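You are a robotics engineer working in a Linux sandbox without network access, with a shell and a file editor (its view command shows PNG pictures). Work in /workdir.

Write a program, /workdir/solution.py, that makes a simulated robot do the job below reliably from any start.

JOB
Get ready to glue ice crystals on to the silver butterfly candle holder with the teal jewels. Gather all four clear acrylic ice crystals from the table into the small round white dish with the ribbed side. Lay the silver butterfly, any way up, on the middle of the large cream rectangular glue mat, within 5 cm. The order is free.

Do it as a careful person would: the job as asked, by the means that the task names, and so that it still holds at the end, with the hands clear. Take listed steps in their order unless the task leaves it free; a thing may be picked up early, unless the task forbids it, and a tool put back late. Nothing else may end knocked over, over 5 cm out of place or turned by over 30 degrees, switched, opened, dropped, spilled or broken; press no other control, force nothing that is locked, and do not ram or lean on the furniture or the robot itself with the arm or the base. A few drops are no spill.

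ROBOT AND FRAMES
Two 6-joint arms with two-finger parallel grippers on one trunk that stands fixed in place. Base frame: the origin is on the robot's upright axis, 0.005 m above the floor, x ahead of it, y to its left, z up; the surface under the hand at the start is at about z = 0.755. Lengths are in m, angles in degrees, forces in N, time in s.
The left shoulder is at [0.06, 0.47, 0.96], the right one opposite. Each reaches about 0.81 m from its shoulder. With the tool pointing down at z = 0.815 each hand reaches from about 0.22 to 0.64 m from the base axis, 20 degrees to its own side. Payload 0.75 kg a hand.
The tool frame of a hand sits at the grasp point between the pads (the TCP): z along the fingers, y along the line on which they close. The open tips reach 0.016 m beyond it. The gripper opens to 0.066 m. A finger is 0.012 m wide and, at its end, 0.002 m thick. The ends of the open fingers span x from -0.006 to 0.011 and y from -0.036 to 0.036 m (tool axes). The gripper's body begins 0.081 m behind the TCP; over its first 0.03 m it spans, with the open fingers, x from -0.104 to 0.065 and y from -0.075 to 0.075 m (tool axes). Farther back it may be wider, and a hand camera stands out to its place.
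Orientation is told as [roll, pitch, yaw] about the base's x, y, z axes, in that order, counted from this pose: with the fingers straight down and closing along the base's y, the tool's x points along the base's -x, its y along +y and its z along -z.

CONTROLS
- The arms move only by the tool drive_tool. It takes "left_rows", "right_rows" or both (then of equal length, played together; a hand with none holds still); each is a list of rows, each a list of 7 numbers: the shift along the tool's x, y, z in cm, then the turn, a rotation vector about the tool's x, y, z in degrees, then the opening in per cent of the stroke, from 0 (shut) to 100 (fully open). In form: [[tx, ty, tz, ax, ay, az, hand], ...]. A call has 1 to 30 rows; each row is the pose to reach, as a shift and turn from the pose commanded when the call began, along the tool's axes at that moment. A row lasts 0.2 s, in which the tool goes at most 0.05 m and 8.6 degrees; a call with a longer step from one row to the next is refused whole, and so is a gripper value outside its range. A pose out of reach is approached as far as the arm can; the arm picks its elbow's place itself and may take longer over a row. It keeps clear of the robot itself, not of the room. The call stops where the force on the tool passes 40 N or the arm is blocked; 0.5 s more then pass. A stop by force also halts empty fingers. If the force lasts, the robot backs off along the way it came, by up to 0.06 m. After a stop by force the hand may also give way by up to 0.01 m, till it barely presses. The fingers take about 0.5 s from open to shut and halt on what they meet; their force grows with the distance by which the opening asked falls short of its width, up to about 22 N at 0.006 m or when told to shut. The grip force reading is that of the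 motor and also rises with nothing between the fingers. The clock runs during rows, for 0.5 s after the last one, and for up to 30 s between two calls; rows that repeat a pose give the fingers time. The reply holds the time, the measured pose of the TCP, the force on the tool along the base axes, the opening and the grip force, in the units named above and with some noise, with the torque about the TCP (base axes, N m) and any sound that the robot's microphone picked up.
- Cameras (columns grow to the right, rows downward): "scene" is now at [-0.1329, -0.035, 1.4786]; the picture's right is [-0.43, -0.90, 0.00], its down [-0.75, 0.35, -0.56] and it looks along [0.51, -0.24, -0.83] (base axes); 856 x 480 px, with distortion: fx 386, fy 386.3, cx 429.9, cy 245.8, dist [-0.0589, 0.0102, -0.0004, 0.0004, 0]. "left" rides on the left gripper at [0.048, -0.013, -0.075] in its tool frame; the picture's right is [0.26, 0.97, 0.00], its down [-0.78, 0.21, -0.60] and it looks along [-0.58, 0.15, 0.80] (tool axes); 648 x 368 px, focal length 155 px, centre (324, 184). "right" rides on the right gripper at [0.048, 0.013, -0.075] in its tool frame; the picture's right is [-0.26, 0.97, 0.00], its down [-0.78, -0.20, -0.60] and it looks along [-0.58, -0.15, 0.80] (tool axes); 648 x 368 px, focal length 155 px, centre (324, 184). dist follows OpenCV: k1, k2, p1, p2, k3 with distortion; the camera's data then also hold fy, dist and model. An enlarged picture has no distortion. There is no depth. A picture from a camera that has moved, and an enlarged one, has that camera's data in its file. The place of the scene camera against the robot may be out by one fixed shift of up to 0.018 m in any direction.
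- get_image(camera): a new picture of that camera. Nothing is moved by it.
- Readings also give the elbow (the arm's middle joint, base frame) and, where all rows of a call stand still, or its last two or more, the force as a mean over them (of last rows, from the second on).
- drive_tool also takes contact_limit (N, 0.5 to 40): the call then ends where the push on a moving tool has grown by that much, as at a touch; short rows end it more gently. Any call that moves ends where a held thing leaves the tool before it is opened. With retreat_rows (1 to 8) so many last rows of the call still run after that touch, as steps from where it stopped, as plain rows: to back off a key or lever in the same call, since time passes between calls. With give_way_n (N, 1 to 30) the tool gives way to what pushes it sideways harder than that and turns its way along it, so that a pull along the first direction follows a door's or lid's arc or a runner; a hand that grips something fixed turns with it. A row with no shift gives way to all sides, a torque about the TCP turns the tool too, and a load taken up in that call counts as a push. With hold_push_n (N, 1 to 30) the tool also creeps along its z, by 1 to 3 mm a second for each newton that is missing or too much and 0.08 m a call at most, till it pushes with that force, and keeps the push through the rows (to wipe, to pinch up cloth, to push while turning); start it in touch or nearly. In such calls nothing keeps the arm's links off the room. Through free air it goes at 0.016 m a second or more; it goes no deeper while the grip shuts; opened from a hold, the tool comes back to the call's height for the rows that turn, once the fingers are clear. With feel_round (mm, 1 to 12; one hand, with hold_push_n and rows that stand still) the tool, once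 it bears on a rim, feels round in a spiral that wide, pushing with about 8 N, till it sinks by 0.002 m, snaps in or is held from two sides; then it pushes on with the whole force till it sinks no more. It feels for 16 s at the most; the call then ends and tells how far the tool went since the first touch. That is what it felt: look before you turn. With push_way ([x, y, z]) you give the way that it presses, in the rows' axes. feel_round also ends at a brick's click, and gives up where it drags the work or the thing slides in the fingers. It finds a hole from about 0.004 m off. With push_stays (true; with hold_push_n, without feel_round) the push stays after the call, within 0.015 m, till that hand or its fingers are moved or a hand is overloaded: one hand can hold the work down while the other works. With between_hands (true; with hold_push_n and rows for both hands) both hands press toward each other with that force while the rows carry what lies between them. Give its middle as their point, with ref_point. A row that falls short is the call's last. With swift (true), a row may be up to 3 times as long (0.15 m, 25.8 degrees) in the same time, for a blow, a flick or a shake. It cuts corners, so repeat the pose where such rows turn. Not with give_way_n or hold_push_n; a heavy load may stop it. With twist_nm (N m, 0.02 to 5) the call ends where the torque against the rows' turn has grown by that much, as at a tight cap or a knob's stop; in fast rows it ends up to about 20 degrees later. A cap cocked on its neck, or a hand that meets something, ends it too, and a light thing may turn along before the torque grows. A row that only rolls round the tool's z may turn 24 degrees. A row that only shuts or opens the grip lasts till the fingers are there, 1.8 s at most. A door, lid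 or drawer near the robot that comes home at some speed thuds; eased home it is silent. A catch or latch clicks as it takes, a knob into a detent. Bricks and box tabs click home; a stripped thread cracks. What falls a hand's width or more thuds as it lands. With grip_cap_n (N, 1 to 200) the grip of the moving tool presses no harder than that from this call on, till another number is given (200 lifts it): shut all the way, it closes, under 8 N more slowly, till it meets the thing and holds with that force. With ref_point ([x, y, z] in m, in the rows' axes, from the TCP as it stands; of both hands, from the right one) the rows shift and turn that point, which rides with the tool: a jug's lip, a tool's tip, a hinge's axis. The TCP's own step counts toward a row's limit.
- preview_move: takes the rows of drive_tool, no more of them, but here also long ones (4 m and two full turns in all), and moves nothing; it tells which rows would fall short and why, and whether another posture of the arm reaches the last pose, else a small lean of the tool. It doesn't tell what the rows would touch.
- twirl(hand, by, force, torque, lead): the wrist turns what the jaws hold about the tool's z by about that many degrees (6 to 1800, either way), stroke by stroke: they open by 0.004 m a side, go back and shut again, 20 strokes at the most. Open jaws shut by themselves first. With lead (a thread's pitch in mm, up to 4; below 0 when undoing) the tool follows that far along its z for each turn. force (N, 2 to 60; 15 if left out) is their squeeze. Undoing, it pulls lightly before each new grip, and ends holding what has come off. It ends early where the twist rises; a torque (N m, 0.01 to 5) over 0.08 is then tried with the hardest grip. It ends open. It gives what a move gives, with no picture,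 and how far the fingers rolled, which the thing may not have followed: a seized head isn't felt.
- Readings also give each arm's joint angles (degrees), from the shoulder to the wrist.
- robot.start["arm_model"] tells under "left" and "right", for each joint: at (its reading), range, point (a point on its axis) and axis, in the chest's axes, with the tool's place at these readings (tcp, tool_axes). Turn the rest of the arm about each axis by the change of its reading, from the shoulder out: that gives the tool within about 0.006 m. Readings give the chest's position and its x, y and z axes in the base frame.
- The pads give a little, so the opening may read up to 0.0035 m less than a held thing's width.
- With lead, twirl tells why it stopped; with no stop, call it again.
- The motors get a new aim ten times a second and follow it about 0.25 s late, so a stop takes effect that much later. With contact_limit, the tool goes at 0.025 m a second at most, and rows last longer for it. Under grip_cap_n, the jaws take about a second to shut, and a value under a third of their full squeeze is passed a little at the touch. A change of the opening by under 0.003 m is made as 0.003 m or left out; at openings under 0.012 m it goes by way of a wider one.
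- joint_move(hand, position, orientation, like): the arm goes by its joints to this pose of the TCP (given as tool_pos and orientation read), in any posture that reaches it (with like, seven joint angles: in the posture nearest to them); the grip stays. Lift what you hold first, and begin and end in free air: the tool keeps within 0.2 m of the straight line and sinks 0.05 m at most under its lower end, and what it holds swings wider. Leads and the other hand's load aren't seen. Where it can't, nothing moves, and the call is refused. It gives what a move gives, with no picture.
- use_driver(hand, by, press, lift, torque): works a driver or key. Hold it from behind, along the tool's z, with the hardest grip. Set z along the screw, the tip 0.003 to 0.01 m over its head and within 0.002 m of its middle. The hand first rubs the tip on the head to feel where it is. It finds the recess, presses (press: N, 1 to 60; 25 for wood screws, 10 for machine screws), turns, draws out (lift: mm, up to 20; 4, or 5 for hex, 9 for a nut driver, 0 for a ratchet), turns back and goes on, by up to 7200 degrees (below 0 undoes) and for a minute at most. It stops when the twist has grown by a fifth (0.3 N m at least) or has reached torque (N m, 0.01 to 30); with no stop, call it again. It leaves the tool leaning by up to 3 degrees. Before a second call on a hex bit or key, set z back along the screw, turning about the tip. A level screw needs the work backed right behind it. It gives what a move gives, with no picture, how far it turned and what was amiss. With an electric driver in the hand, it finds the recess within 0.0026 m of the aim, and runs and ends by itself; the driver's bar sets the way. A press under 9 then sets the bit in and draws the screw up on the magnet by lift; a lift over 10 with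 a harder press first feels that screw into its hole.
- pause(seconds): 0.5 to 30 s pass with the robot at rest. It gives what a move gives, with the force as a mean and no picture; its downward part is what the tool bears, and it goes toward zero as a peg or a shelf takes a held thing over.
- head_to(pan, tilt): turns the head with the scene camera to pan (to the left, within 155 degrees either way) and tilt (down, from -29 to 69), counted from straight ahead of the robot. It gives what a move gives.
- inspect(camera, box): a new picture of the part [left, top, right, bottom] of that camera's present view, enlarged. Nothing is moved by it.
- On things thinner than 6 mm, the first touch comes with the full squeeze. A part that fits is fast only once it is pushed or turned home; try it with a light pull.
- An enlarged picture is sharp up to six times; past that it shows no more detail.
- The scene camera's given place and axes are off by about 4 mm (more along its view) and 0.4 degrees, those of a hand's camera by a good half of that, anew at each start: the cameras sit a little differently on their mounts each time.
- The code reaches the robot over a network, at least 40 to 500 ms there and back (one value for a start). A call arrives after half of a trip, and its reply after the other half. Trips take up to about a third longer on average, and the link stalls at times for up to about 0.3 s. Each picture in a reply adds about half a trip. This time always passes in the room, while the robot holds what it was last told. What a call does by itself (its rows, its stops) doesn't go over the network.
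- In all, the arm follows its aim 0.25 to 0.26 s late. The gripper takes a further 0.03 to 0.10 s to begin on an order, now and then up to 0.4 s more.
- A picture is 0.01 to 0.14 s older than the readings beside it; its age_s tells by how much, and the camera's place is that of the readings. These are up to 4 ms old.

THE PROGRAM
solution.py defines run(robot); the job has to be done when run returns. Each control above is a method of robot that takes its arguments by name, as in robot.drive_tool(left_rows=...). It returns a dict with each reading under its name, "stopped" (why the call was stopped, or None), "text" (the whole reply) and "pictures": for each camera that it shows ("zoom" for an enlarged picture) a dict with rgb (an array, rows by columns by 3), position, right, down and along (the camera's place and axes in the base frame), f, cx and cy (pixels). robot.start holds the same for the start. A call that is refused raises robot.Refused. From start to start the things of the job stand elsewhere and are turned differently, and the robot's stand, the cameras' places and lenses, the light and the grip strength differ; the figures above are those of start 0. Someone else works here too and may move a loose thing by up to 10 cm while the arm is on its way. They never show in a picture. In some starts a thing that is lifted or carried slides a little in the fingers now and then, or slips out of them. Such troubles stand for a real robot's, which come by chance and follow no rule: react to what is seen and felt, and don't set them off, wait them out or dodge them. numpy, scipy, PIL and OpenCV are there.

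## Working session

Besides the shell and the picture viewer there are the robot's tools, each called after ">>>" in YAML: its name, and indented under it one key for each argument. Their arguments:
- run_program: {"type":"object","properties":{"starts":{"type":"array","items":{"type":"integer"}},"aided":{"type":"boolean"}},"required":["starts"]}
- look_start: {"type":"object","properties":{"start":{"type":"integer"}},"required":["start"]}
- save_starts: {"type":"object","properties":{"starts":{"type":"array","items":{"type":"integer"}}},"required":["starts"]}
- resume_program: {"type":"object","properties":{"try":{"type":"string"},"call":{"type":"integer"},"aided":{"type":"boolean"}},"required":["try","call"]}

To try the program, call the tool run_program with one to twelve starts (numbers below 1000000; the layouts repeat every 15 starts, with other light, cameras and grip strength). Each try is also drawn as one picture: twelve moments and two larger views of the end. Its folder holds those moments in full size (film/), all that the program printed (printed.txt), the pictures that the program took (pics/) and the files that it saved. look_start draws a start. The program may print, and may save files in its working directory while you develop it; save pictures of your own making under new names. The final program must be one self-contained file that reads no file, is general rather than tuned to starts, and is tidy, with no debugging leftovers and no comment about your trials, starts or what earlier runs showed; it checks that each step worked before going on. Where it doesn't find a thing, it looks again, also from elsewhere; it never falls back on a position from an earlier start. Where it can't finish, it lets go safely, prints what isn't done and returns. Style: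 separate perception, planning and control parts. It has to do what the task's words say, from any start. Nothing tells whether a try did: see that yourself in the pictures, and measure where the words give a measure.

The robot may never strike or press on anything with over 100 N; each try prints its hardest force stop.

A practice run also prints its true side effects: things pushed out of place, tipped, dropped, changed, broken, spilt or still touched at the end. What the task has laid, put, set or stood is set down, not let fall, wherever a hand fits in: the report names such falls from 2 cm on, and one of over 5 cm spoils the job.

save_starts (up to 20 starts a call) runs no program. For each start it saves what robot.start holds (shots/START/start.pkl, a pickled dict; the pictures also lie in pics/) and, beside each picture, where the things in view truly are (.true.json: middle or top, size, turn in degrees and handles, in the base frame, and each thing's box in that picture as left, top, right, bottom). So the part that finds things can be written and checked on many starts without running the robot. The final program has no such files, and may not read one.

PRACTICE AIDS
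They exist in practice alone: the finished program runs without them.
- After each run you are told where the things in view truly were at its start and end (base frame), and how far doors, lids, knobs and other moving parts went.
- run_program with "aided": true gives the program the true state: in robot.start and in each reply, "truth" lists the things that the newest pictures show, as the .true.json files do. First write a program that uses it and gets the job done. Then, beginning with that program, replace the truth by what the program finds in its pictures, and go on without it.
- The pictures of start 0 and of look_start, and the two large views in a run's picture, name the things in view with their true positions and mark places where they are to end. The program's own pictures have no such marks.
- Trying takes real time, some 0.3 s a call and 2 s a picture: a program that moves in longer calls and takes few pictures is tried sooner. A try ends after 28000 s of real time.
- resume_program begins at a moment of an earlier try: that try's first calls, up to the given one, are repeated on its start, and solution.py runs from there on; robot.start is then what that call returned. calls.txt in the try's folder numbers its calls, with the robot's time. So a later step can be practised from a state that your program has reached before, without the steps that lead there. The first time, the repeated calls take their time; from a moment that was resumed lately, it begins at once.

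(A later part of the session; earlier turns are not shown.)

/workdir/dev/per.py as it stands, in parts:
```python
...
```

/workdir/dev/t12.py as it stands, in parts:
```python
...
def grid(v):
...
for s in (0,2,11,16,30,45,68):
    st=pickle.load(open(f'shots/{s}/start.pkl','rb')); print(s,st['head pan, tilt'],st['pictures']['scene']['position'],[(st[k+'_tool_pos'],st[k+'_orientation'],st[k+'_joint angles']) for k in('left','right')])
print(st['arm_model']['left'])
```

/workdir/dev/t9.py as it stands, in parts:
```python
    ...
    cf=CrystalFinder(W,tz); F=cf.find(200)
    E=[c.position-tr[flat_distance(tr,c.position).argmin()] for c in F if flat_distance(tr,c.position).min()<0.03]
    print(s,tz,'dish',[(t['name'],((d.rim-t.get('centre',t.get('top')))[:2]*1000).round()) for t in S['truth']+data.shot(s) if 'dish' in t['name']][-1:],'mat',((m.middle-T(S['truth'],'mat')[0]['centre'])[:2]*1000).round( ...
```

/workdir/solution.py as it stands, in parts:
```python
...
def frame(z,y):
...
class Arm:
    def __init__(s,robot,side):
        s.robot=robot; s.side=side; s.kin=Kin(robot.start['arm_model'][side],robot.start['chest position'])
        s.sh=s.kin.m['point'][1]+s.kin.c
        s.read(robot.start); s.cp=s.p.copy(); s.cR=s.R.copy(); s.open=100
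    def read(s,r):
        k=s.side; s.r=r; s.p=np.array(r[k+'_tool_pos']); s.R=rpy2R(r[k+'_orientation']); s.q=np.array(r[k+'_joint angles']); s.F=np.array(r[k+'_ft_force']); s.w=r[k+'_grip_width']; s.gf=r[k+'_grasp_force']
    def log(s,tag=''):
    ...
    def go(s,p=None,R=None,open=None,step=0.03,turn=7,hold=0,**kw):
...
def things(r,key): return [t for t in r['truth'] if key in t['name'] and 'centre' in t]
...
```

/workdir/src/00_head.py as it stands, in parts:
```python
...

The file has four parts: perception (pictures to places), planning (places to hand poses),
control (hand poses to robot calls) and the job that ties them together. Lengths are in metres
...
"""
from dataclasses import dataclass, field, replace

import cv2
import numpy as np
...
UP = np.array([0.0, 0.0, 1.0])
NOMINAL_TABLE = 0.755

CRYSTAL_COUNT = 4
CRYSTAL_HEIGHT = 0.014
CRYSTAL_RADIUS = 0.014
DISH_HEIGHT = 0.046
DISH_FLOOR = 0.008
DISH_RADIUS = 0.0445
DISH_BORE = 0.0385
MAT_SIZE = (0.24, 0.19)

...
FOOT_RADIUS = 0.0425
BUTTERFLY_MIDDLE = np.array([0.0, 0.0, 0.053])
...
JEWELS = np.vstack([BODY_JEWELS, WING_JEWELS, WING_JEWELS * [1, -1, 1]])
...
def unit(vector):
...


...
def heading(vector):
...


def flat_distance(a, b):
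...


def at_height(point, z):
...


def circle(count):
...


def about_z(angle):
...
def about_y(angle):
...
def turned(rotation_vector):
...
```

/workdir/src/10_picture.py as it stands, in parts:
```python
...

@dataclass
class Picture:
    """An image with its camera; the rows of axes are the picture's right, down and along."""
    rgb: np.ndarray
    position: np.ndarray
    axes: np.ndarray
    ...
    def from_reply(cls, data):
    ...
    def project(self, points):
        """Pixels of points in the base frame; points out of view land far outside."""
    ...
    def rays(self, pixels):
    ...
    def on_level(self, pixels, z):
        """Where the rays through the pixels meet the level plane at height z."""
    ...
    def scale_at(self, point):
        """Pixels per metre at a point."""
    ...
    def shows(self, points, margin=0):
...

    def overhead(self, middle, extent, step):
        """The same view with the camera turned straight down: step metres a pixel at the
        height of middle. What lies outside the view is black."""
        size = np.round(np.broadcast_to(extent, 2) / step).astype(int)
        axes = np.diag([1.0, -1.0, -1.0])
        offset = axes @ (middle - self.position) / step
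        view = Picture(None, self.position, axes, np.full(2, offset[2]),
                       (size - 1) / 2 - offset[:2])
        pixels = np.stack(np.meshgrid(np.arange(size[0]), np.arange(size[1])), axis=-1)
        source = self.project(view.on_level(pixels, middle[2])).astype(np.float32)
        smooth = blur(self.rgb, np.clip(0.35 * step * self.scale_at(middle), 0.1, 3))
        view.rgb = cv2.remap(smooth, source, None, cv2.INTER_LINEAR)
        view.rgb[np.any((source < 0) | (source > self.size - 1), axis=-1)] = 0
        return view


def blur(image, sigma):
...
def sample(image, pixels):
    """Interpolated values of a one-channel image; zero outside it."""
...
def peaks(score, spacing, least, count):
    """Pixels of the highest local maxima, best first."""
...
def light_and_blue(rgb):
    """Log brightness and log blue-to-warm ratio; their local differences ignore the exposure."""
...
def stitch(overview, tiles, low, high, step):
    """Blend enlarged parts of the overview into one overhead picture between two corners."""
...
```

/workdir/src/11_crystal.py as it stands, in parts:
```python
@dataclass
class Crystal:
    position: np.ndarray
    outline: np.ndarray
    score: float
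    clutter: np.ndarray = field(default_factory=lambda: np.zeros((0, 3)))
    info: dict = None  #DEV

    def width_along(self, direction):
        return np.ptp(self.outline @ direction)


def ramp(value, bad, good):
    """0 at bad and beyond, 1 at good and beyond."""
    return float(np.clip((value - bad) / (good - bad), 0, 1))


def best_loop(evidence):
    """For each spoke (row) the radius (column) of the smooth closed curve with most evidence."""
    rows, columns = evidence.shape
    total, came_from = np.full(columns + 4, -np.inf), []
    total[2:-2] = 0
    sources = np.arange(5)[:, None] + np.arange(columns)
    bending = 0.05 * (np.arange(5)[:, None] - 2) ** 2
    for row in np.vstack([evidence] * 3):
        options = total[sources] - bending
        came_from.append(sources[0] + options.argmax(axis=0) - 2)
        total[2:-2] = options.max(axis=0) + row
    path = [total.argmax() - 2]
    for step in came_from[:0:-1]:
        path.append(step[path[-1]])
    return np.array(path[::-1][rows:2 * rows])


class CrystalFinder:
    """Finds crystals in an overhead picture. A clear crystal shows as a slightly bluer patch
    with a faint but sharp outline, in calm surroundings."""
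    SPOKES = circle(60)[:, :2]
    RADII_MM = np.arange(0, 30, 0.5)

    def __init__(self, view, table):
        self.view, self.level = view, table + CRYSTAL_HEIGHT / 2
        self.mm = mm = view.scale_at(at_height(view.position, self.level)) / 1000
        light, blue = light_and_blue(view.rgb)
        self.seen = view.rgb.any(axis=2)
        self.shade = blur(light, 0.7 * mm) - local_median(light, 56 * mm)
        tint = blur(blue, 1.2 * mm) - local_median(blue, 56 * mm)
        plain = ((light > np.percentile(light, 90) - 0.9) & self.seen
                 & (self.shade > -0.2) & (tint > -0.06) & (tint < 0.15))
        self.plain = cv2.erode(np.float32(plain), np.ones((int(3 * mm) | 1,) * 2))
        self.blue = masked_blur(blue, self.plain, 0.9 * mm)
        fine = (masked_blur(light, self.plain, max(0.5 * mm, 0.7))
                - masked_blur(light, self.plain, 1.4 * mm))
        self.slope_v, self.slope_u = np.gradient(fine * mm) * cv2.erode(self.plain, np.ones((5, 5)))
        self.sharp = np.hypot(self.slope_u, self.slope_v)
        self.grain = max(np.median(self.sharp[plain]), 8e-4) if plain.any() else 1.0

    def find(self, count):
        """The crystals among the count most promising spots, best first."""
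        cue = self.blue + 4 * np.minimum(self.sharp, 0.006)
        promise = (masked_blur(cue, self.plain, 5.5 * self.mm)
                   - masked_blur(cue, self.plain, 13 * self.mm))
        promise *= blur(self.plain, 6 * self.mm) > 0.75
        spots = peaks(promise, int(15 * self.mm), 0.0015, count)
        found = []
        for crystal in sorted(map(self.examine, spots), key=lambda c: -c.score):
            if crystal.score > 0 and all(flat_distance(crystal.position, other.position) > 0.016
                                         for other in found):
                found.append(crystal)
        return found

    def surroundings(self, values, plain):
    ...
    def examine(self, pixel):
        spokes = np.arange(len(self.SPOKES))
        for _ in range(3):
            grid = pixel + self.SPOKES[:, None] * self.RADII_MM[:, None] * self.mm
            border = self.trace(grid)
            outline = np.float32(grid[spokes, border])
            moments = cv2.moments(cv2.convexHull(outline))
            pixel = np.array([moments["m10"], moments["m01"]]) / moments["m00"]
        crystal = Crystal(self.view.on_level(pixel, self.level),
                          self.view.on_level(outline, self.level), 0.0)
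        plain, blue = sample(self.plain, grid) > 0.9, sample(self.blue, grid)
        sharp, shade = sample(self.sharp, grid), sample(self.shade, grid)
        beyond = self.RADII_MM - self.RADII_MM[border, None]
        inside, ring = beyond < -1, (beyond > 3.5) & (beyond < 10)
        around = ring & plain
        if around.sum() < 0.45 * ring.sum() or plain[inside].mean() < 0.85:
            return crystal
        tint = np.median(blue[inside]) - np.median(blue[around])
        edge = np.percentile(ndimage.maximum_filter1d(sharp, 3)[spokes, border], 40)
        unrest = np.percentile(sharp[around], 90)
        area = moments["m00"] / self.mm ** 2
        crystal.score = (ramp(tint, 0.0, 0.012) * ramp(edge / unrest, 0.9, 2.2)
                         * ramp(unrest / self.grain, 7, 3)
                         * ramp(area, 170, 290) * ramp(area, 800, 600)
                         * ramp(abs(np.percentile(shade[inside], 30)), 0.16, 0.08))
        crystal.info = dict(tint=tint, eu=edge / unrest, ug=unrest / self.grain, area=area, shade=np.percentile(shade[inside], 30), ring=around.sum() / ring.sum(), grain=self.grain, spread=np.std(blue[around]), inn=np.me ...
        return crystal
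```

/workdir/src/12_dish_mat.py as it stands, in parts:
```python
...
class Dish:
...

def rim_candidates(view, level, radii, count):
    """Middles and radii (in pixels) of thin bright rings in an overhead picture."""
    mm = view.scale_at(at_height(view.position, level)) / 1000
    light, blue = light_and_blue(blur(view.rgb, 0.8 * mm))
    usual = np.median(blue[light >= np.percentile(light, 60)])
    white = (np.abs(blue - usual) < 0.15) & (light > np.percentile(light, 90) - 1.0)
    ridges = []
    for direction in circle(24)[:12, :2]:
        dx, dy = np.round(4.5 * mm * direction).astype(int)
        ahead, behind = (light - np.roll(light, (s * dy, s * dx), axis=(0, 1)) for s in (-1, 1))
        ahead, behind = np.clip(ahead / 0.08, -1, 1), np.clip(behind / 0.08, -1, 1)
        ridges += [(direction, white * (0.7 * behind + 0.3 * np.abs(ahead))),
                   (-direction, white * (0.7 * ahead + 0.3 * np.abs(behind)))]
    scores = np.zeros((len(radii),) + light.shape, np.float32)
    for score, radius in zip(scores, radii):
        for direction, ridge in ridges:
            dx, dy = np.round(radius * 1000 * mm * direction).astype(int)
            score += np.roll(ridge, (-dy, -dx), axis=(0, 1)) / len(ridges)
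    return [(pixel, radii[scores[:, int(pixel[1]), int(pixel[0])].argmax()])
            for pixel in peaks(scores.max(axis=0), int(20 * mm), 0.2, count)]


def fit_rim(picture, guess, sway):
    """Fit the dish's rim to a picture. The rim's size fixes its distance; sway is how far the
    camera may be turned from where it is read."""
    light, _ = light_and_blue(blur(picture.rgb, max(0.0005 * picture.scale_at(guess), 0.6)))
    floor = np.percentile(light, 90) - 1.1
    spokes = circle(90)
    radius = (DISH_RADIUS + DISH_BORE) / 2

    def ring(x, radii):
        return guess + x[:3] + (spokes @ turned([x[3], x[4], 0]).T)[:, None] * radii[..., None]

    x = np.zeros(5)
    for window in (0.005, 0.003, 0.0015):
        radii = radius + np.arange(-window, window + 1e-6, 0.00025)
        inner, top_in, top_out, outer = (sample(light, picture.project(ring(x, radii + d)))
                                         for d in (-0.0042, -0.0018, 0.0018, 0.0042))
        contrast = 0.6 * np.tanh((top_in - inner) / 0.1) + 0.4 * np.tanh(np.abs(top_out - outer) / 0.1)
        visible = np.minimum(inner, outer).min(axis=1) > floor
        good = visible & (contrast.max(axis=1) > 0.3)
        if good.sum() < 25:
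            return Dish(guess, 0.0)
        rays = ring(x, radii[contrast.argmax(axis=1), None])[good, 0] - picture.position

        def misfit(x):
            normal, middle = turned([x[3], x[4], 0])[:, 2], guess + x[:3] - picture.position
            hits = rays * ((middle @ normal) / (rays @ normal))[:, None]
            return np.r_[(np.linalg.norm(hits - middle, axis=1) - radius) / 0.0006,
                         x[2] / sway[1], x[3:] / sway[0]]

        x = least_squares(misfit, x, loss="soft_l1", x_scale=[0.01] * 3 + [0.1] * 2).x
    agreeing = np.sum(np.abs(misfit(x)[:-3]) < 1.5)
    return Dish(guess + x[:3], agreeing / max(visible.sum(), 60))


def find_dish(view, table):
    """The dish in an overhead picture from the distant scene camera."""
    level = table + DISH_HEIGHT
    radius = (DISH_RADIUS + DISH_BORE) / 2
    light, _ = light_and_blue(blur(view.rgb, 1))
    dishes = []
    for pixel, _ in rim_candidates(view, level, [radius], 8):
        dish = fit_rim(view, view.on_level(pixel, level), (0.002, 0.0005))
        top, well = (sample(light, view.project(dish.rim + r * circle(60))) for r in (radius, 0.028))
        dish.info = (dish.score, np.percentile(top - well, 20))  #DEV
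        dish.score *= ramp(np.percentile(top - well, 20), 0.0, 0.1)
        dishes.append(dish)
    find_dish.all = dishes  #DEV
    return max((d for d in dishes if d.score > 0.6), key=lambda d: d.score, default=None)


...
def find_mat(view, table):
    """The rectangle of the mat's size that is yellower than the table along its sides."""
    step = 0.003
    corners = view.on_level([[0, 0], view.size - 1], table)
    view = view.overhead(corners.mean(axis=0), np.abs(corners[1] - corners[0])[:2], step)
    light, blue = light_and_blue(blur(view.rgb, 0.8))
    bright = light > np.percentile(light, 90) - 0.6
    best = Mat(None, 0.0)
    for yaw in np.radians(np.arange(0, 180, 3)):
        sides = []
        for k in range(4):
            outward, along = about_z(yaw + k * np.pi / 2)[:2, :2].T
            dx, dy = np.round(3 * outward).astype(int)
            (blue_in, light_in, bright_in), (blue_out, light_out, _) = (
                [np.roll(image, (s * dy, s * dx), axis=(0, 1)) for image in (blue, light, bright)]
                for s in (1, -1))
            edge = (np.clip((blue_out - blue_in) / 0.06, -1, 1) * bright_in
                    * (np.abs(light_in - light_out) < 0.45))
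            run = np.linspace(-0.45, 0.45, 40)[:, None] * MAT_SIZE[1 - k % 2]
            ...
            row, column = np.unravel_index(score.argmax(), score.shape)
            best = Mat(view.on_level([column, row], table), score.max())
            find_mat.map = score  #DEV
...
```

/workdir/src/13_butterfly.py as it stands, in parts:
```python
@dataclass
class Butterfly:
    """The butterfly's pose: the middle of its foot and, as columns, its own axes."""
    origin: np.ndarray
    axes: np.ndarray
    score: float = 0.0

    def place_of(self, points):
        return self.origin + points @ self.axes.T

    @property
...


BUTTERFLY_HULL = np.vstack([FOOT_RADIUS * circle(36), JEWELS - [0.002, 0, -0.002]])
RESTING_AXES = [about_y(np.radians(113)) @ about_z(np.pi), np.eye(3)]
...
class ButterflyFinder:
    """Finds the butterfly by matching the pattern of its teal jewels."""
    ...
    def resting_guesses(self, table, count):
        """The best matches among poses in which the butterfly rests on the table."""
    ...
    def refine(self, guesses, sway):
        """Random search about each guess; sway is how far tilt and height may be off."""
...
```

View /workdir/tmp/a.png

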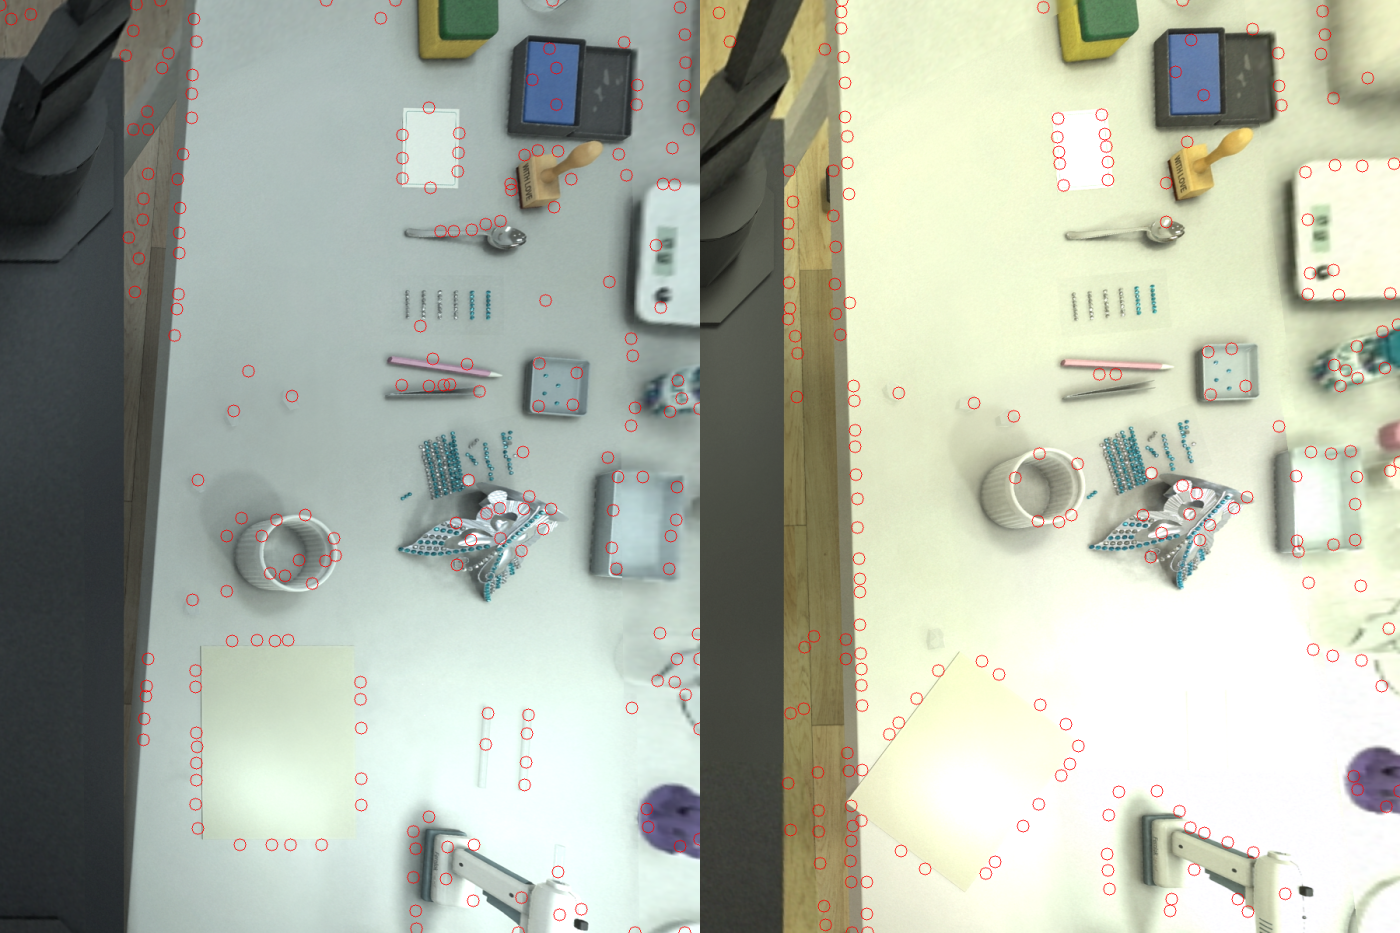

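```bash
cd /workdir && python3 - <<'E'
def sub(f,a,b):
    s=open(f).read(); assert a in s,(f,a); open(f,'w').write(s.replace(a,b))
f='src/00_head.py'
sub(f,"DISH_RADIUS = 0.0445\nDISH_BORE = 0.0385\n","DISH_RADIUS = 0.045\nRIM_RADIUS = 0.0424\n")
sub(f,"from dataclasses import dataclass, field, replace\n","from dataclasses import dataclass, field, replace\nfrom itertools import product\n")
sub(f,"CRYSTAL_COUNT = 4\n","""FULL_OPENING = 0.066
FINGERTIP = np.array([0.003, 0.0, 0.016])
FINGERTIP_WIDTH = 0.010
PLATFORM_CORNER = np.array([0.19, 0.60, 0.833])

CRYSTAL_COUNT = 4
""")
open(f,'a').write('''def ramp(value, bad, good):
    """0 at bad and beyond, 1 at good and beyond."""
    return float(np.clip((value - bad) / (good - bad), 0, 1))


@dataclass
class Pose:
    """A frame: its origin and, as columns, its axes."""
    position: np.ndarray
    axes: np.ndarray

    def place_of(self, points):
        return self.position + np.asarray(points) @ self.axes.T

    def shifted(self, offset):
        return replace(self, position=self.position + offset)

    def inverse(self):
        return Pose(-self.position @ self.axes, self.axes.T)

    def __matmul__(self, other):
        return Pose(self.place_of(other.position), self.axes @ other.axes)

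    def turn_to(self, other):
        """The rotation vector, in this frame, that leads to the other's axes."""
        return Rotation.from_matrix(self.axes.T @ other.axes).as_rotvec()

    def toward(self, other, share):
        return Pose(self.position + share * (other.position - self.position),
                    self.axes @ turned(share * self.turn_to(other)))


class Setback(Exception):
    """A step did not work out; the job looks again and tries anew."""


''')
f='src/10_picture.py'
sub(f,'''    def overhead(self, middle, extent, step):
        """The same view with the camera turned straight down: step metres a pixel at the
        height of middle. What lies outside the view is black."""
        size = np.round(np.broadcast_to(extent, 2) / step).astype(int)
        axes = np.diag([1.0, -1.0, -1.0])
''','''    def carried_by(self, pose):
        return replace(self, position=pose.place_of(self.position), axes=self.axes @ pose.axes.T)

    def overhead(self, middle, extent, step, along=-UP):
        """The same view with the camera turned to look down, step metres a pixel at middle.
        What lies outside the view is black."""
        size = np.round(np.broadcast_to(extent, 2) / step).astype(int)
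        down = unit(np.cross(along, [1, 0, 0]))
        axes = np.array([np.cross(down, along), down, along])
''')
sub(f,"self.project(view.on_level(pixels, middle[2])).astype","self.project(self.position + view.rays(pixels)).astype")
f='src/11_crystal.py'
sub(f,'''def ramp(value, bad, good):
    """0 at bad and beyond, 1 at good and beyond."""
    return float(np.clip((value - bad) / (good - bad), 0, 1))


''','')
sub(f,'''class Crystal:
    position''','''class Crystal:
    """The outline and the clutter around it are offsets from the position."""
    position''')
sub(f,'''    def __init__(self, view, table):
        self.view, self.level = view, table + CRYSTAL_HEIGHT / 2
        self.mm = mm = view.scale_at(at_height(view.position, self.level)) / 1000
        light, blue = light_and_blue(view.rgb)
        self.seen = view.rgb.any(axis=2)
''','''    def __init__(self, view, near):
        self.view, self.level = view, near[2]
        self.mm = mm = view.scale_at(near) / 1000
        light, blue = light_and_blue(view.rgb)
        dark = np.float32(light < np.percentile(light, 90) - 1.0)
        self.hidden = cv2.dilate(cv2.erode(dark, np.ones((int(5 * mm) | 1,) * 2)),
                                 np.ones((int(12 * mm) | 1,) * 2))
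''')
sub(f,'''        plain = ((light > np.percentile(light, 90) - 0.9) & self.seen
                 & (self.shade > -0.2) & (tint > -0.06) & (tint < 0.15))
''','''        plain = (dark == 0) & (self.shade > -0.2) & (tint > -0.06) & (tint < 0.15)
''')
s=open(f).read(); i=s.index("        crystal = Crystal(self.view.on_level(pixel, self.level),")
open(f,'w').write(s[:i]+'''        position = self.view.on_level(pixel, self.level)
        crystal = Crystal(position, self.footprint(position, outline), 0.0)
        plain, blue = sample(self.plain, grid) > 0.9, sample(self.blue, grid)
        sharp, shade = sample(self.sharp, grid), sample(self.shade, grid)
        foreign = ~plain & (sample(self.hidden, grid) < 0.5)
        beyond = self.RADII_MM - self.RADII_MM[border, None]
        inside, ring = beyond < -1, (beyond > 3.5) & (beyond < 10)
        around = ring & plain
        if around.sum() < 0.45 * ring.sum() or plain[inside].mean() < 0.85:
            return crystal
        tint = np.median(blue[inside]) - np.median(blue[around])
        edge = np.percentile(ndimage.maximum_filter1d(sharp, 3)[spokes, border], 40)
        unrest = np.percentile(sharp[around], 90)
        area = moments["m00"] / self.mm ** 2
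        narrowest = np.ptp(outline @ self.SPOKES.T, axis=0).min() / self.mm
        crystal.score = (ramp(tint, -0.002, 0.01) * ramp(tint, 0.08, 0.04)
                         * ramp(edge / unrest, 0.8, 1.8) * ramp(unrest / self.grain, 7, 3)
                         * ramp(area, 170, 290) * ramp(area, 850, 650) * ramp(narrowest, 14, 19)
                         * ramp(foreign[ring].mean(), 0.35, 0.08)
                         * ramp(abs(np.percentile(shade[inside], 30)), 0.16, 0.08))
        crystal.clutter = self.view.on_level(grid[foreign & (beyond > 3)][::5], self.level) - position
        crystal.info = dict(tint=tint, eu=edge / unrest, ug=unrest / self.grain, area=area, nar=narrowest, shade=np.percentile(shade[inside], 30), foreign=foreign[ring].mean(), grain=self.grain, spread=np.std(blue[around]), inn=np.median(sharp[inside]) / self.grain)  #DEV
        return crystal

    def footprint(self, position, outline):
        """The outline on the table, less what the crystal's height adds in a slanting view."""
        offsets = self.view.on_level(outline, self.level) - position
        sight = position - self.view.position
        away = unit(at_height(sight, 0) + 1e-9)
        added = CRYSTAL_HEIGHT * (sight @ away) / sight[2] / np.ptp(offsets @ away)
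        return offsets + np.outer(offsets @ away, away) * (np.sqrt(max(1 - added ** 2, 0.4)) - 1)


def find_crystal_near(picture, expected, radius):
    """The crystal in a hand camera's picture that best fits the expected place."""
    along = unit(unit(expected - picture.position) - 1.5 * UP)
    view = picture.overhead(expected, 2 * radius + 0.07, 0.0005, along)
    found = [crystal for crystal in CrystalFinder(view, expected).find(25)
             if crystal.score > 0.1 and flat_distance(crystal.position, expected) < radius]
    return max(found, default=None,
               key=lambda crystal: crystal.score - flat_distance(crystal.position, expected) / 0.03)


def find_mount_error(picture, opening):
    """How far a hand camera sits from its given place, judged by the fingertips' inner corners.
    The picture is in the tool frame."""
    across, ahead = np.meshgrid(*[np.arange(-0.012, 0.012, 0.00025)] * 2)
    normals, targets = [], []
    for side in (-1, 1):
        corner = FINGERTIP + [FINGERTIP_WIDTH / 2, side * opening / 2, 0]
        patch = corner + np.stack([ahead, side * across, 0 * across], axis=-1)
        grey = sample(picture.rgb.mean(axis=2), picture.project(patch))
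        finger, ground = np.percentile(grey, [8, 70])
        if not picture.shows(patch).all() or ground < 2 * finger + 10:
            return None
        labels, _ = ndimage.label(grey < (finger + ground) / 2)
        body = labels == np.bincount(labels[labels > 0]).argmax()
        ray = unit(patch[body][np.argmax((ahead - across)[body])] - picture.position)
        normals.append(np.eye(3) - np.outer(ray, ray))
        targets.append(normals[-1] @ (corner - picture.position))
    error, misfit, *_ = np.linalg.lstsq(np.vstack(normals), np.hstack(targets), rcond=None)
    return error if np.linalg.norm(error) < 0.012 and misfit.sum() < 0.001 ** 2 else None


''')
f='src/12_dish_mat.py'
sub(f,'''def rim_candidates(view, level, radii, count):
    """Middles and radii (in pixels) of thin bright rings in an overhead picture."""''','''def rim_candidates(view, level, count):
    """The middles of thin bright rings of the rim's size in an overhead picture."""''')
s=open(f).read(); i=s.index("    scores = np.zeros((len(radii),)"); j=s.index("def fit_rim")
open(f,'w').write(s[:i]+'''    score = np.zeros_like(light)
    for direction, ridge in ridges:
        dx, dy = np.round(RIM_RADIUS * 1000 * mm * direction).astype(int)
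        score += np.roll(ridge, (-dy, -dx), axis=(0, 1)) / len(ridges)
    return [view.on_level(pixel, level) for pixel in peaks(score, int(20 * mm), 0.2, count)]


'''+s[j:])
sub(f,"    radius = (DISH_RADIUS + DISH_BORE) / 2\n","")
sub(f,"radii = radius + np","radii = RIM_RADIUS + np")
sub(f,'''            return np.r_[(np.linalg.norm(hits - middle, axis=1) - radius) / 0.0006,
                         x[2] / sway[1], x[3:] / sway[0]]
''','''            errors = (np.linalg.norm(hits - middle, axis=1) - RIM_RADIUS) / 0.0006
            return np.r_[np.arcsinh(errors), x[2] / sway[1], x[3:] / sway[0]]
''')
sub(f,'misfit, x, loss="soft_l1", x_scale','misfit, x, x_scale')
sub(f,"< 1.5)\n","< 1.25)\n")
sub(f,'''    for pixel, _ in rim_candidates(view, level, [radius], 8):
        dish = fit_rim(view, view.on_level(pixel, level), (0.002, 0.0005))
        top, well = (sample(light, view.project(dish.rim + r * circle(60))) for r in (radius, 0.028))
''','''    for guess in rim_candidates(view, level, 8):
        dish = fit_rim(view, guess, (0.002, 0.003))
        top, well = (sample(light, view.project(dish.rim + radius * circle(60)))
                     for radius in (RIM_RADIUS, 0.028))
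        dish.rim = view.on_level(view.project(dish.rim), level)
''')
sub(f,'''@dataclass
class Mat:
    middle: np.ndarray
    score: float
''','''def find_dish_near(picture, expected):
    """The dish in a hand camera's picture, close to where its rim is expected."""
    guesses = [expected]
    for level in expected[2] + np.array([-0.012, 0, 0.012]):
        view = picture.overhead(at_height(expected, level), 0.2, 0.001)
        guesses += rim_candidates(view, level, 2)
    dish = max((fit_rim(picture, guess, (0.06, 0.012)) for guess in guesses), key=lambda d: d.score)
    return dish if dish.score > 0.5 else None


@dataclass
class Mat:
    middle: np.ndarray
    yaw: float
    score: float

    def distance(self, points):
        """How far points lie outside the mat; negative inside."""
        local = (points - self.middle) @ about_z(self.yaw)
        return np.max(np.abs(local[..., :2]) - np.array(MAT_SIZE) / 2, axis=-1)
''')
sub(f,"Mat(None, 0.0)","Mat(None, 0.0, 0.0)")
sub(f,"table), score.max())","table), yaw, score.max())")
open(f,'a').write('''def find_bare_table(view, dish):
    """A mask of the calm surface that the dish stands on."""
    light, blue = light_and_blue(blur(view.rgb, 1.5))
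    around = view.project(dish.rim - DISH_HEIGHT * UP + 0.085 * circle(60))
    calm = ((np.hypot(*np.gradient(light)) < 0.012)
            & (np.abs(blue - np.median(sample(blue, around))) < 0.1)
            & (light > np.median(sample(light, around)) - 0.5))
    labels, _ = ndimage.label(ndimage.binary_erosion(calm, iterations=2))
    touching = ndimage.map_coordinates(labels, around.T[::-1], order=0)
    return np.isin(labels, touching[touching > 0])


''')
f='src/13_butterfly.py'
sub(f,'''class Butterfly:
    """The butterfly's pose: the middle of its foot and, as columns, its own axes."""
    origin: np.ndarray
    axes: np.ndarray
    score: float = 0.0

    def place_of(self, points):
        return self.origin + points @ self.axes.T
''','''class Butterfly(Pose):
    score: float = 0.0
''')
open(f,'a').write('''def find_butterfly(view, table):
    """The resting butterfly in an overhead picture from the scene camera."""
    finder = ButterflyFinder(view, at_height(view.position, table + 0.035))
    butterfly = finder.refine(finder.resting_guesses(table, 3), (0.01, 0.003))
    return butterfly if butterfly and butterfly.score > 0.5 else None


def find_butterfly_near(picture, expected, table):
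    """The butterfly in a hand camera's picture; a pose near the expected one is tried first."""
    finder = ButterflyFinder(picture, expected.place_of(JEWELS.mean(axis=0)))
    butterfly = finder.refine([expected], (0.07, 0.007))
    if butterfly.score < 0.7:
        butterfly = finder.refine([butterfly] + finder.resting_guesses(table, 4), (0.07, 0.007))
    find_butterfly_near.last = butterfly  #DEV
    return butterfly if butterfly.score > 0.5 else None


''')
E
cat > src/14_scene.py <<'E'
@dataclass
class Scene:
    """What is known of the table and the things on it."""
    table: float
    crystals: list = field(default_factory=list)
    dish: Dish = None
    mat: Mat = None
    butterfly: Butterfly = None
    spots: np.ndarray = field(default_factory=lambda: np.zeros((0, 3)))
    room: np.ndarray = field(default_factory=lambda: np.zeros(0))

    def read(self, view, with_crystals):
        """Add what an overhead picture shows; of two sightings the clearer one is kept."""
        def clearer(*sightings):
            return max(filter(None, sightings), key=lambda thing: thing.score, default=None)

        self.dish = clearer(self.dish, find_dish(view, self.table))
        self.mat = clearer(self.mat, find_mat(view, self.table))
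        self.butterfly = clearer(self.butterfly, find_butterfly(view, self.table))
        if self.dish:
            self.read_room(view)
        if with_crystals:
            finder = CrystalFinder(view, at_height(view.position, self.table + CRYSTAL_HEIGHT / 2))
            self.crystals = distinct([crystal for crystal in self.crystals + finder.find(600)
                                      if not self.covered(view, crystal.position)])

    def covered(self, view, point):
        """Whether the dish or the butterfly stands between the camera and a point."""
        bodies = [self.butterfly.place_of(BUTTERFLY_HULL)] if self.butterfly else []
        if self.dish:
            rim = self.dish.rim + RIM_RADIUS * circle(24)
            bodies.append(np.vstack([rim, rim - DISH_HEIGHT * UP]))
        return any(cv2.pointPolygonTest(cv2.convexHull(np.float32(view.project(body))),
                                        tuple(view.project(point)), False) > 0 for body in bodies)

    def read_room(self, view):
        """Note spots on the table or the mat, each with the radius that is free around it."""
        pixels = np.stack(np.meshgrid(*(np.arange(0, n, 2) for n in view.size)), axis=-1)
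        points = view.on_level(pixels, self.table)
        free = find_bare_table(view, self.dish)[::2, ::2]
        if self.mat:
            free = free | (self.mat.distance(points) < 0.012)
        room = ndimage.distance_transform_edt(free) * flat_distance(points[0, 0], points[0, 1])
        points, room = points[::10, ::10], room[::10, ::10]
        self.spots = np.vstack([self.spots, points[room > 0.02]])
        self.room = np.hstack([self.room, room[room > 0.02]])

    def shift(self, offset):
        self.table += offset[2]
        self.spots = self.spots + offset
        self.crystals = [replace(c, position=c.position + offset) for c in self.crystals]
        self.dish = self.dish and replace(self.dish, rim=self.dish.rim + offset)
        self.mat = self.mat and replace(self.mat, middle=self.mat.middle + offset)
        self.butterfly = self.butterfly and self.butterfly.shifted(offset)


E
python3 - <<'E'
def sub(f,a,b):
    s=open(f).read(); assert a in s,(f,a); open(f,'w').write(s.replace(a,b))
f='/workdir/src/11_crystal.py'
sub(f,'''        spots = peaks(promise, int(15 * self.mm), 0.0015, count)
        found = []
        for crystal in sorted(map(self.examine, spots), key=lambda c: -c.score):
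            if crystal.score > 0 and all(flat_distance(crystal.position, other.position) > 0.016
                                         for other in found):
                found.append(crystal)
        return found
''','''        return distinct(map(self.examine, peaks(promise, int(15 * self.mm), 0.0015, count)))
''')
sub(f,'''def best_loop(''','''def distinct(crystals):
    """The credible sightings, best first, without repeats."""
    kept = []
    for crystal in sorted(crystals, key=lambda c: -c.score):
        if crystal.score > 0.08 and all(flat_distance(crystal.position, other.position) > 0.016
                                        for other in kept):
            kept.append(crystal)
    return kept


def best_loop(''')
sub(f,"if crystal.score > 0.1 and flat_distance","if flat_distance")
E
cat > src/20_planning.py <<'E'
# ----------------------------------------------------------------------------------------------
# Planning
# ----------------------------------------------------------------------------------------------

CRYSTAL_SEAT = FINGERTIP - [0, 0, 0.005]
CRYSTAL_OPENING = 0.046
PINCH_OPENING = 0.026
TRAVEL_HEIGHT = 0.115


class Linkage:
    """One arm's geometry. Its joints are the waist, the upper arm's angle from the vertical,
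    the elbow's bend, the forearm's roll, the wrist's pitch and the wrist's roll."""
    LIMITS = np.radians([[-165, -45, 39, -110, 12, -150], [165, 79, 152, 110, 122, 150]])
    EASY = np.radians([[-150, -20, 65, -20, 35, -30], [150, 60, 135, 20, 105, 30]])

    def __init__(self, model, chest):
        points = np.array([model["point"][joint] for joint in (1, 3, 5)] + [model["tcp"]], float)
        self.shoulder = points[0] + chest
        self.lengths = np.linalg.norm(np.diff(points, axis=0), axis=1)

    def pose(self, joints):
        upper_arm = about_z(joints[0]) @ about_y(joints[1])
        forearm = upper_arm @ about_y(joints[2])
        hand = forearm @ about_z(joints[3]) @ about_y(joints[4]) @ about_z(joints[5])
        links = np.array([upper_arm[:, 2], forearm[:, 2], hand[:, 2]])
        return Pose(self.shoulder + self.lengths @ links, hand)

    def joints(self, pose):
        upper, fore, hand = self.lengths
        wrist = pose.position - hand * pose.axes[:, 2] - self.shoulder
        cosine = (wrist @ wrist - upper ** 2 - fore ** 2) / (2 * upper * fore)
        bend = np.arccos(np.clip(cosine, -1, 1))
        raised = (np.arctan2(np.hypot(*wrist[:2]), wrist[2])
                  - np.arctan2(fore * np.sin(bend), upper + fore * np.cos(bend)))
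        rest = (about_z(heading(wrist)) @ about_y(raised + bend)).T @ pose.axes
        return np.array([heading(wrist), raised, bend, heading(rest[:, 2]),
                         np.arccos(np.clip(rest[2, 2], -1, 1)), np.arctan2(rest[2, 1], -rest[2, 0])])

    def strain(self, pose):
        """0 for an easy posture, 1 for each joint at its limit, infinite beyond."""
        shares = np.maximum((self.joints(pose) - self.EASY) / (self.LIMITS - self.EASY), 0)
        wrist = pose.place_of([0, 0, -self.lengths[2]])
        if shares.max() > 1 or flat_distance(wrist, self.shoulder) < 0.15:
            return np.inf
        return float(np.sum(shares ** 2))

    def polar(self, point):
        """Bearing and distance from the waist's axis, and height."""
        return np.array([heading(point - self.shoulder), flat_distance(point, self.shoulder), point[2]])

    def from_polar(self, bearing, distance, height):
        return at_height(self.shoulder + distance * about_z(bearing)[:, 0], height)

    def tucked(self, bearing, distance=0.25):
        """A pose high above the table's things in which the waist can swing."""
        return Pose(self.from_polar(bearing, distance, 1.02), about_z(bearing) @ about_y(np.pi))

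    def arc(self, start, end, share):
        """A pose on the way from start to end round the waist."""
        def mix(measure, a, b):
            return (1 - share) * measure(a) + share * measure(b)

        return Pose(self.from_polar(*mix(self.polar, start.position, end.position)),
                    self.pose(mix(self.joints, start, end)).axes)


def hand_points(opening):
    """Points on the fingers and on the front of the gripper's body, in the tool frame."""
    fingers = [FINGERTIP + [edge * FINGERTIP_WIDTH / 2 + taper * back,
                            side * (opening / 2 + outer * (0.002 + 0.25 * back)), -back]
               for back in np.arange(0, 0.08, 0.01) for side in (-1, 1) for outer in (0, 1)
               for edge, taper in ((-1, -0.2), (1, 0.32))]
    body = product(np.linspace(-0.104, 0.065, 6), np.linspace(-0.075, 0.075, 5), [-0.081])
    return np.vstack([fingers, list(body)])


class Obstacles:
    """The things to keep clear of, as upright cylinders, and the robot's own platform."""

    def __init__(self, dish=None, butterfly=None, crystals=(), clutter=()):
        cylinders = [[*c.position + CRYSTAL_HEIGHT / 2 * UP, CRYSTAL_RADIUS] for c in crystals]
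        cylinders += [[*point, 0.0] for point in clutter]
        if dish:
            cylinders.append([*dish.rim, DISH_RADIUS])
        if butterfly:
            cylinders += [[*point, 0.012] for point in butterfly.place_of(BUTTERFLY_HULL[::2])]
        self.cylinders = np.reshape(cylinders, (-1, 4))

    def clearance(self, points):
        gaps = np.maximum(flat_distance(points[:, None], self.cylinders) - self.cylinders[:, 3],
                          points[:, None, 2] - self.cylinders[:, 2])
        return min(gaps.min(initial=1.0), (np.abs(points) - PLATFORM_CORNER).max(axis=1).min())

    def crowding(self, points):
        """A cost that sets in at 15 mm of clearance and grows steeply."""
        return 6 * max(1 - self.clearance(points) / 0.015, 0) ** 2


@dataclass
class Choice:
    cost: float
    pose: Pose
    path: list = None


def cheapest(choices, limit=15):
    best = min(filter(None, choices), key=lambda choice: choice.cost, default=None)
    return best if best and best.cost < limit else None


def seated(axes, point):
    """The hand pose with these axes that has the point between the ends of its fingers."""
    return Pose(point - axes @ CRYSTAL_SEAT, axes)


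def drawn_back(pose, rise):
    """The pose that is higher by rise, drawn partly back along the fingers."""
    way = UP - pose.axes[:, 2]
    return pose.shifted(rise * way / way[2])


def level_holds(linkage, point, twists=range(-90, 91, 10), leans=range(-24, 43, 6)):
    """Reachable ways to hold a crystal at a point with the jaws closing level."""
    bearing = heading(point - linkage.shoulder)
    for twist, lean in product(np.radians(twists), np.radians(leans)):
        pose = seated(about_z(bearing + twist) @ about_y(np.pi - lean), point)
        farther = pose.shifted(0.006 * about_z(bearing)[:, 0])
        strain = max(linkage.strain(pose), linkage.strain(drawn_back(farther, 0.03)))
        if np.isfinite(strain):
            yield Choice(strain + (lean / 0.5) ** 2, pose)


def plan_crystal_grasp(linkage, scene, crystal):
    """A grasp across the crystal's narrow side with room for the fingers."""
    others = [c for c in scene.crystals if flat_distance(c.position, crystal.position) > 0.016]
    obstacles = Obstacles(scene.dish, scene.butterfly, others, crystal.position + crystal.clutter)
    hand = hand_points(CRYSTAL_OPENING)
    narrowest = min(map(crystal.width_along, circle(36)))
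    return cheapest(Choice(hold.cost + obstacles.crowding(hold.pose.place_of(hand))
                           + (crystal.width_along(hold.pose.axes[:, 1]) - narrowest) / 0.003, hold.pose)
                    for hold in level_holds(linkage, crystal.position))


def dish_seat(dish, axes, number):
    """Where a crystal goes in the dish: the crystals spread over the floor while leaning
    fingers stay clear of the rim."""
    across = unit(at_height(axes[:, 1], 0))
    ahead = np.cross(across, UP)
    lean = axes[:, 2] @ ahead
    spread = 0.011 * max(1 - 1.6 * abs(lean), 0) * (-1) ** number
    return (dish.rim + (0.022 * lean + spread) * ahead + 0.003 * (-1) ** (number // 2) * across
            + (DISH_FLOOR + CRYSTAL_HEIGHT / 2 - DISH_HEIGHT) * UP)


def plan_crystal_release(linkage, scene):
    """The most upright way to hold a crystal in the dish."""
    obstacles, hand = Obstacles(butterfly=scene.butterfly), hand_points(CRYSTAL_OPENING)
    outward = unit(at_height(scene.dish.rim - linkage.shoulder, 0))
    holds = level_holds(linkage, scene.dish.rim + 0.01 * outward - 0.01 * UP, range(-40, 41, 20))
    return cheapest(Choice(hold.cost + obstacles.crowding(hold.pose.place_of(hand)), hold.pose)
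                    for hold in holds)


def plan_crystal_relay(giver, taker, scene):
    """Where one arm can put a crystal down on bare table for the other arm."""
    usable = (scene.room > 0.035) & (flat_distance(scene.spots, scene.dish.rim) > 0.1)
    for linkage in (giver, taker):
        usable &= flat_distance(scene.spots, linkage.shoulder) < 0.7
    for crystal in scene.crystals:
        usable &= flat_distance(scene.spots, crystal.position) > 0.06
    if scene.mat:
        usable &= scene.mat.distance(scene.spots) > 0.035
    obstacles, hand = Obstacles(scene.dish, scene.butterfly), hand_points(CRYSTAL_OPENING)
    choices = []
    for spot in scene.spots[usable] + CRYSTAL_HEIGHT / 2 * UP:
        give, take = (cheapest(Choice(h.cost + obstacles.crowding(h.pose.place_of(hand)), h.pose)
                               for h in level_holds(linkage, spot, [0])) for linkage in (giver, taker))
        if give and take:
            choices.append(Choice(give.cost + take.cost, give.pose))
    return cheapest(choices)


def foot_pinches():
    """Hand poses in the butterfly's frame that pinch its round foot by the faces, on either
    side of the body, where the foot stands out farthest beyond the wings."""
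    site = np.radians(26)
    for side, slant, face in product((-1, 1), np.radians(range(0, 71, 7)), (-1, 1)):
        z, y = -about_z(side * slant)[:, 0], face * UP
        axes = np.stack([np.cross(y, z), y, z], axis=1)
        radius = FOOT_RADIUS - 0.010 + FINGERTIP_WIDTH / 2 * abs(np.sin(slant - site))
        yield Choice((slant - site) ** 2,
                     Pose(radius * about_z(side * site)[:, 0] - axes @ FINGERTIP, axes))


FOOT_PINCHES = list(foot_pinches())


def backed_off(pose, distance):
    return pose.shifted(-distance * pose.axes[:, 2])


def reachable_pinches(linkage, scene, butterfly):
    """The pinches that an arm can make, easiest first."""
    obstacles, hand = Obstacles(scene.dish), hand_points(PINCH_OPENING)
    outward = unit(at_height(butterfly.position - linkage.shoulder, 0))
    choices = []
    for pinch in FOOT_PINCHES:
        pose = butterfly @ pinch.pose
        strain = linkage.strain(pose.shifted(0.005 * outward))
        if np.isfinite(strain) and pose.place_of(hand)[:, 2].min() > scene.table + 0.025:
            choices.append(Choice(pinch.cost + strain + obstacles.crowding(pose.place_of(hand)),
                                  pinch.pose))
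    return sorted(choices, key=lambda choice: choice.cost)


def laid_at(butterfly, spot, turn):
    """The butterfly as it rests now, turned about the vertical and moved over a spot."""
    axes = about_z(turn) @ butterfly.axes
    return Butterfly(at_height(spot, butterfly.middle[2]) - axes @ BUTTERFLY_MIDDLE, axes)


def plan_carry(linkage, scene, butterfly, pinch, spot, turn):
    """A low way for the hand that takes the butterfly round the dish, or else over it."""
    start, end = butterfly @ pinch, laid_at(butterfly, spot, turn) @ pinch
    load = np.vstack([hand_points(0), pinch.inverse().place_of(BUTTERFLY_HULL)])
    obstacles = Obstacles(scene.dish)
    aside = np.cross(UP, unit(end.position - start.position + 1e-9))
    first, last = linkage.polar(start.position), linkage.polar(end.position)
    choices = []
    for lift, bulge in product((0.03, 0.075), (0, -0.03, 0.03, -0.06, 0.06, -0.1, 0.1)):
        path = [Pose(linkage.from_polar(*first + share * (last - first)) + lift * UP
                     + bulge * np.sin(np.pi * share) * aside, about_z(share * turn) @ start.axes)
                for share in np.linspace(0, 1, 13)]
        strain = max(map(linkage.strain, path))
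        if np.isfinite(strain) and all(obstacles.clearance(p.place_of(load)) > 0.022 for p in path):
            choices.append(Choice(strain + 40 * lift + 10 * abs(bulge), end, path))
    return cheapest(choices)


def laying_places(linkage, linkages, scene, butterfly, pinch):
    """Spots and turns for the butterfly with their costs: the mat's middle if the arm gets
    there, else places from where it can be picked up again and taken the rest of the way."""
    middle = scene.mat.middle
    inward = unit(at_height(linkage.shoulder - middle, 0))
    turns = np.radians(np.arange(-150, 151, 10))

    def reachable(spot):
        for turn in turns:
            strain = linkage.strain((laid_at(butterfly, spot, turn) @ pinch).shifted(0.03 * UP))
            if np.isfinite(strain):
                yield strain + 0.2 * turn ** 2, spot, turn

    yield [(cost + 60 * short, spot, turn) for short in (0, 0.012)
           for cost, spot, turn in reachable(middle + short * inward)]
    spots = scene.spots[(scene.room > 0.08) & (flat_distance(scene.spots, middle) < 0.25)]
    distances = flat_distance(spots, linkage.shoulder)
    relays = []
    for reach in np.arange(0.5, 0.75, 0.03):
        ring = spots[np.abs(distances - reach) < 0.015]
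        for nearest in ring[np.argsort(flat_distance(ring, middle))[:1]]:
            for cost, spot, turn in reachable(nearest):
                laid = laid_at(butterfly, spot, turn)
                onward = cheapest(choice for taker in linkages
                                  if flat_distance(taker.shoulder, middle) < 0.7
                                  for choice in reachable_pinches(taker, scene, laid))
                if onward:
                    relays.append((4 + cost + onward.cost, spot, turn))
    yield relays


def plan_laying(linkage, linkages, scene, butterfly, pinch):
    """Where to take the pinched butterfly, and by which way."""
    for places in laying_places(linkage, linkages, scene, butterfly, pinch):
        choices = []
        for cost, spot, turn in sorted(places, key=lambda place: place[0])[:8]:
            carry = plan_carry(linkage, scene, butterfly, pinch, spot, turn)
            choices.append(carry and replace(carry, cost=cost + carry.cost))
        if any(choices):
            return cheapest(choices, np.inf)
    return None


def plan_pinch(linkage, linkages, scene, butterfly):
    """The pinch, in the butterfly's frame, that is best for both taking it and laying it down."""
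    choices = []
    for pinch in reachable_pinches(linkage, scene, butterfly)[:5]:
        laying = plan_laying(linkage, linkages, scene, butterfly, pinch.pose)
        choices.append(laying and replace(pinch, cost=pinch.cost + laying.cost))
    return cheapest(choices, 30)


E
cat > src/30_control.py <<'E'
# ----------------------------------------------------------------------------------------------
# Control
# ----------------------------------------------------------------------------------------------

def enlarge(robot, camera, wide, pixel, zoom):
    """A new picture of the part of a camera's wide view round a pixel."""
    half = wide.size / (2 * zoom)
    middle = np.clip(pixel, half, wide.size - half)
    box = [int(round(edge)) for edge in (*middle - half, *middle + half)]
    return Picture.from_reply(robot.inspect(camera=camera, box=box)["pictures"]["zoom"])


class Head:
    """The scene camera. Its given place is corrected by what the hands find."""
    ZOOM = 4

    def __init__(self, robot):
        self.robot = robot
        self.home = self.gaze = tuple(robot.start["head pan, tilt"])
        self.correction = np.zeros(3)

    def turn(self, pan_degrees):
        gaze = (self.home[0] + pan_degrees, self.home[1])
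        if gaze != self.gaze:
            self.robot.head_to(pan=float(np.clip(gaze[0], -150, 150)), tilt=gaze[1])
            self.gaze = gaze

    def map_table(self, table, wanted):
        """An overhead picture, a millimetre a pixel, of the bright surfaces where wanted(points)
        holds; None if there are none in view."""
        corrected = Pose(self.correction, np.eye(3))
        reply = self.robot.get_image(camera="scene")
        wide = Picture.from_reply(reply["pictures"]["scene"]).carried_by(corrected)
        pixels = np.array(list(product(*(np.arange(4.0, n, 8) for n in wide.size))))
        points, grey = wide.on_level(pixels, table), sample(wide.rgb.min(axis=2), pixels)
        chosen = wanted(points) & (grey > 0.55 * np.percentile(grey, 90))
        if chosen.sum() < 30:
            return None
        half = wide.size / (2 * self.ZOOM)
        middles = product(*(np.linspace(h, n - h, self.ZOOM + 1) for h, n in zip(half, wide.size)))
        tiles = [enlarge(self.robot, "scene", wide, middle, self.ZOOM).carried_by(corrected)
                 for middle in middles
                 if np.all(np.abs(pixels[chosen] - middle) < 0.82 * half, axis=1).sum() > 2]
        margin = np.array([0.05, 0.05, 0])
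        return stitch(wide, tiles, points[chosen].min(axis=0) - margin,
                      points[chosen].max(axis=0) + margin, 0.001)


class Arm:
    """One soft arm with its gripper and camera. Commands lead the wanted pose by what gravity
    and friction take in each joint, and the readings close the rest."""
    ROW_SHIFT, ROW_TURN, ROWS = 0.047, np.radians(8), 30

    def __init__(self, robot, side):
        self.robot, self.side = robot, side
        self.linkage = Linkage(robot.start["arm_model"][side], robot.start["chest position"])
        self.read(robot.start)
        self.command, self.in_step = self.pose, False
        self.opening, self.squeeze = FULL_OPENING, 200
        self.ways, self.trim = np.zeros(6), np.zeros(6)
        self.lens = Picture.from_reply(robot.start["pictures"][side]).carried_by(self.pose.inverse())
        self.mount_errors = []

    def read(self, reply):
        self.reading = {key: reply[f"{self.side}_{key}"]
                        for key in ("tool_pos", "orientation", "joint angles", "grip_width")}
        turn = Rotation.from_euler("xyz", self.reading["orientation"], degrees=True).as_matrix()
        self.pose = Pose(np.array(self.reading["tool_pos"], float), turn @ about_y(np.pi))
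        self.width = self.reading["grip_width"]

    def look(self, point, radius):
        """A picture from the hand's camera that shows this far round a point."""
        wide = self.lens.carried_by(self.pose)
        pixels = wide.project(point + radius * circle(12))
        zoom = np.clip(np.min(wide.size / np.ptp(pixels, axis=0)), 1.1, 4)
        middle = (pixels.min(axis=0) + pixels.max(axis=0)) / 2
        picture = enlarge(self.robot, self.side, wide, middle, zoom)
        if self.width > 0.04:
            error = find_mount_error(picture.carried_by(self.pose.inverse()), self.width)
            self.mount_errors += [] if error is None else [error]
            note("  mount", error is not None and error * 1000)  #DEV
        error = np.median(self.mount_errors or [np.zeros(3)], axis=0)
        return replace(picture, position=picture.position + self.pose.axes @ error)

    def lead(self, joints):
        """How far each joint's command has to be ahead of where the joint is to go."""
        load = np.sin(joints[1]) + 0.5 * np.sin(joints[1] + joints[2])
        sag = [0, 0.35 + 0.98 * load, 0.35, 0, 0, 0]
        friction = np.array([0.17, 0.67 + 0.53 * load, 0.5, 0, 0.2, 0])
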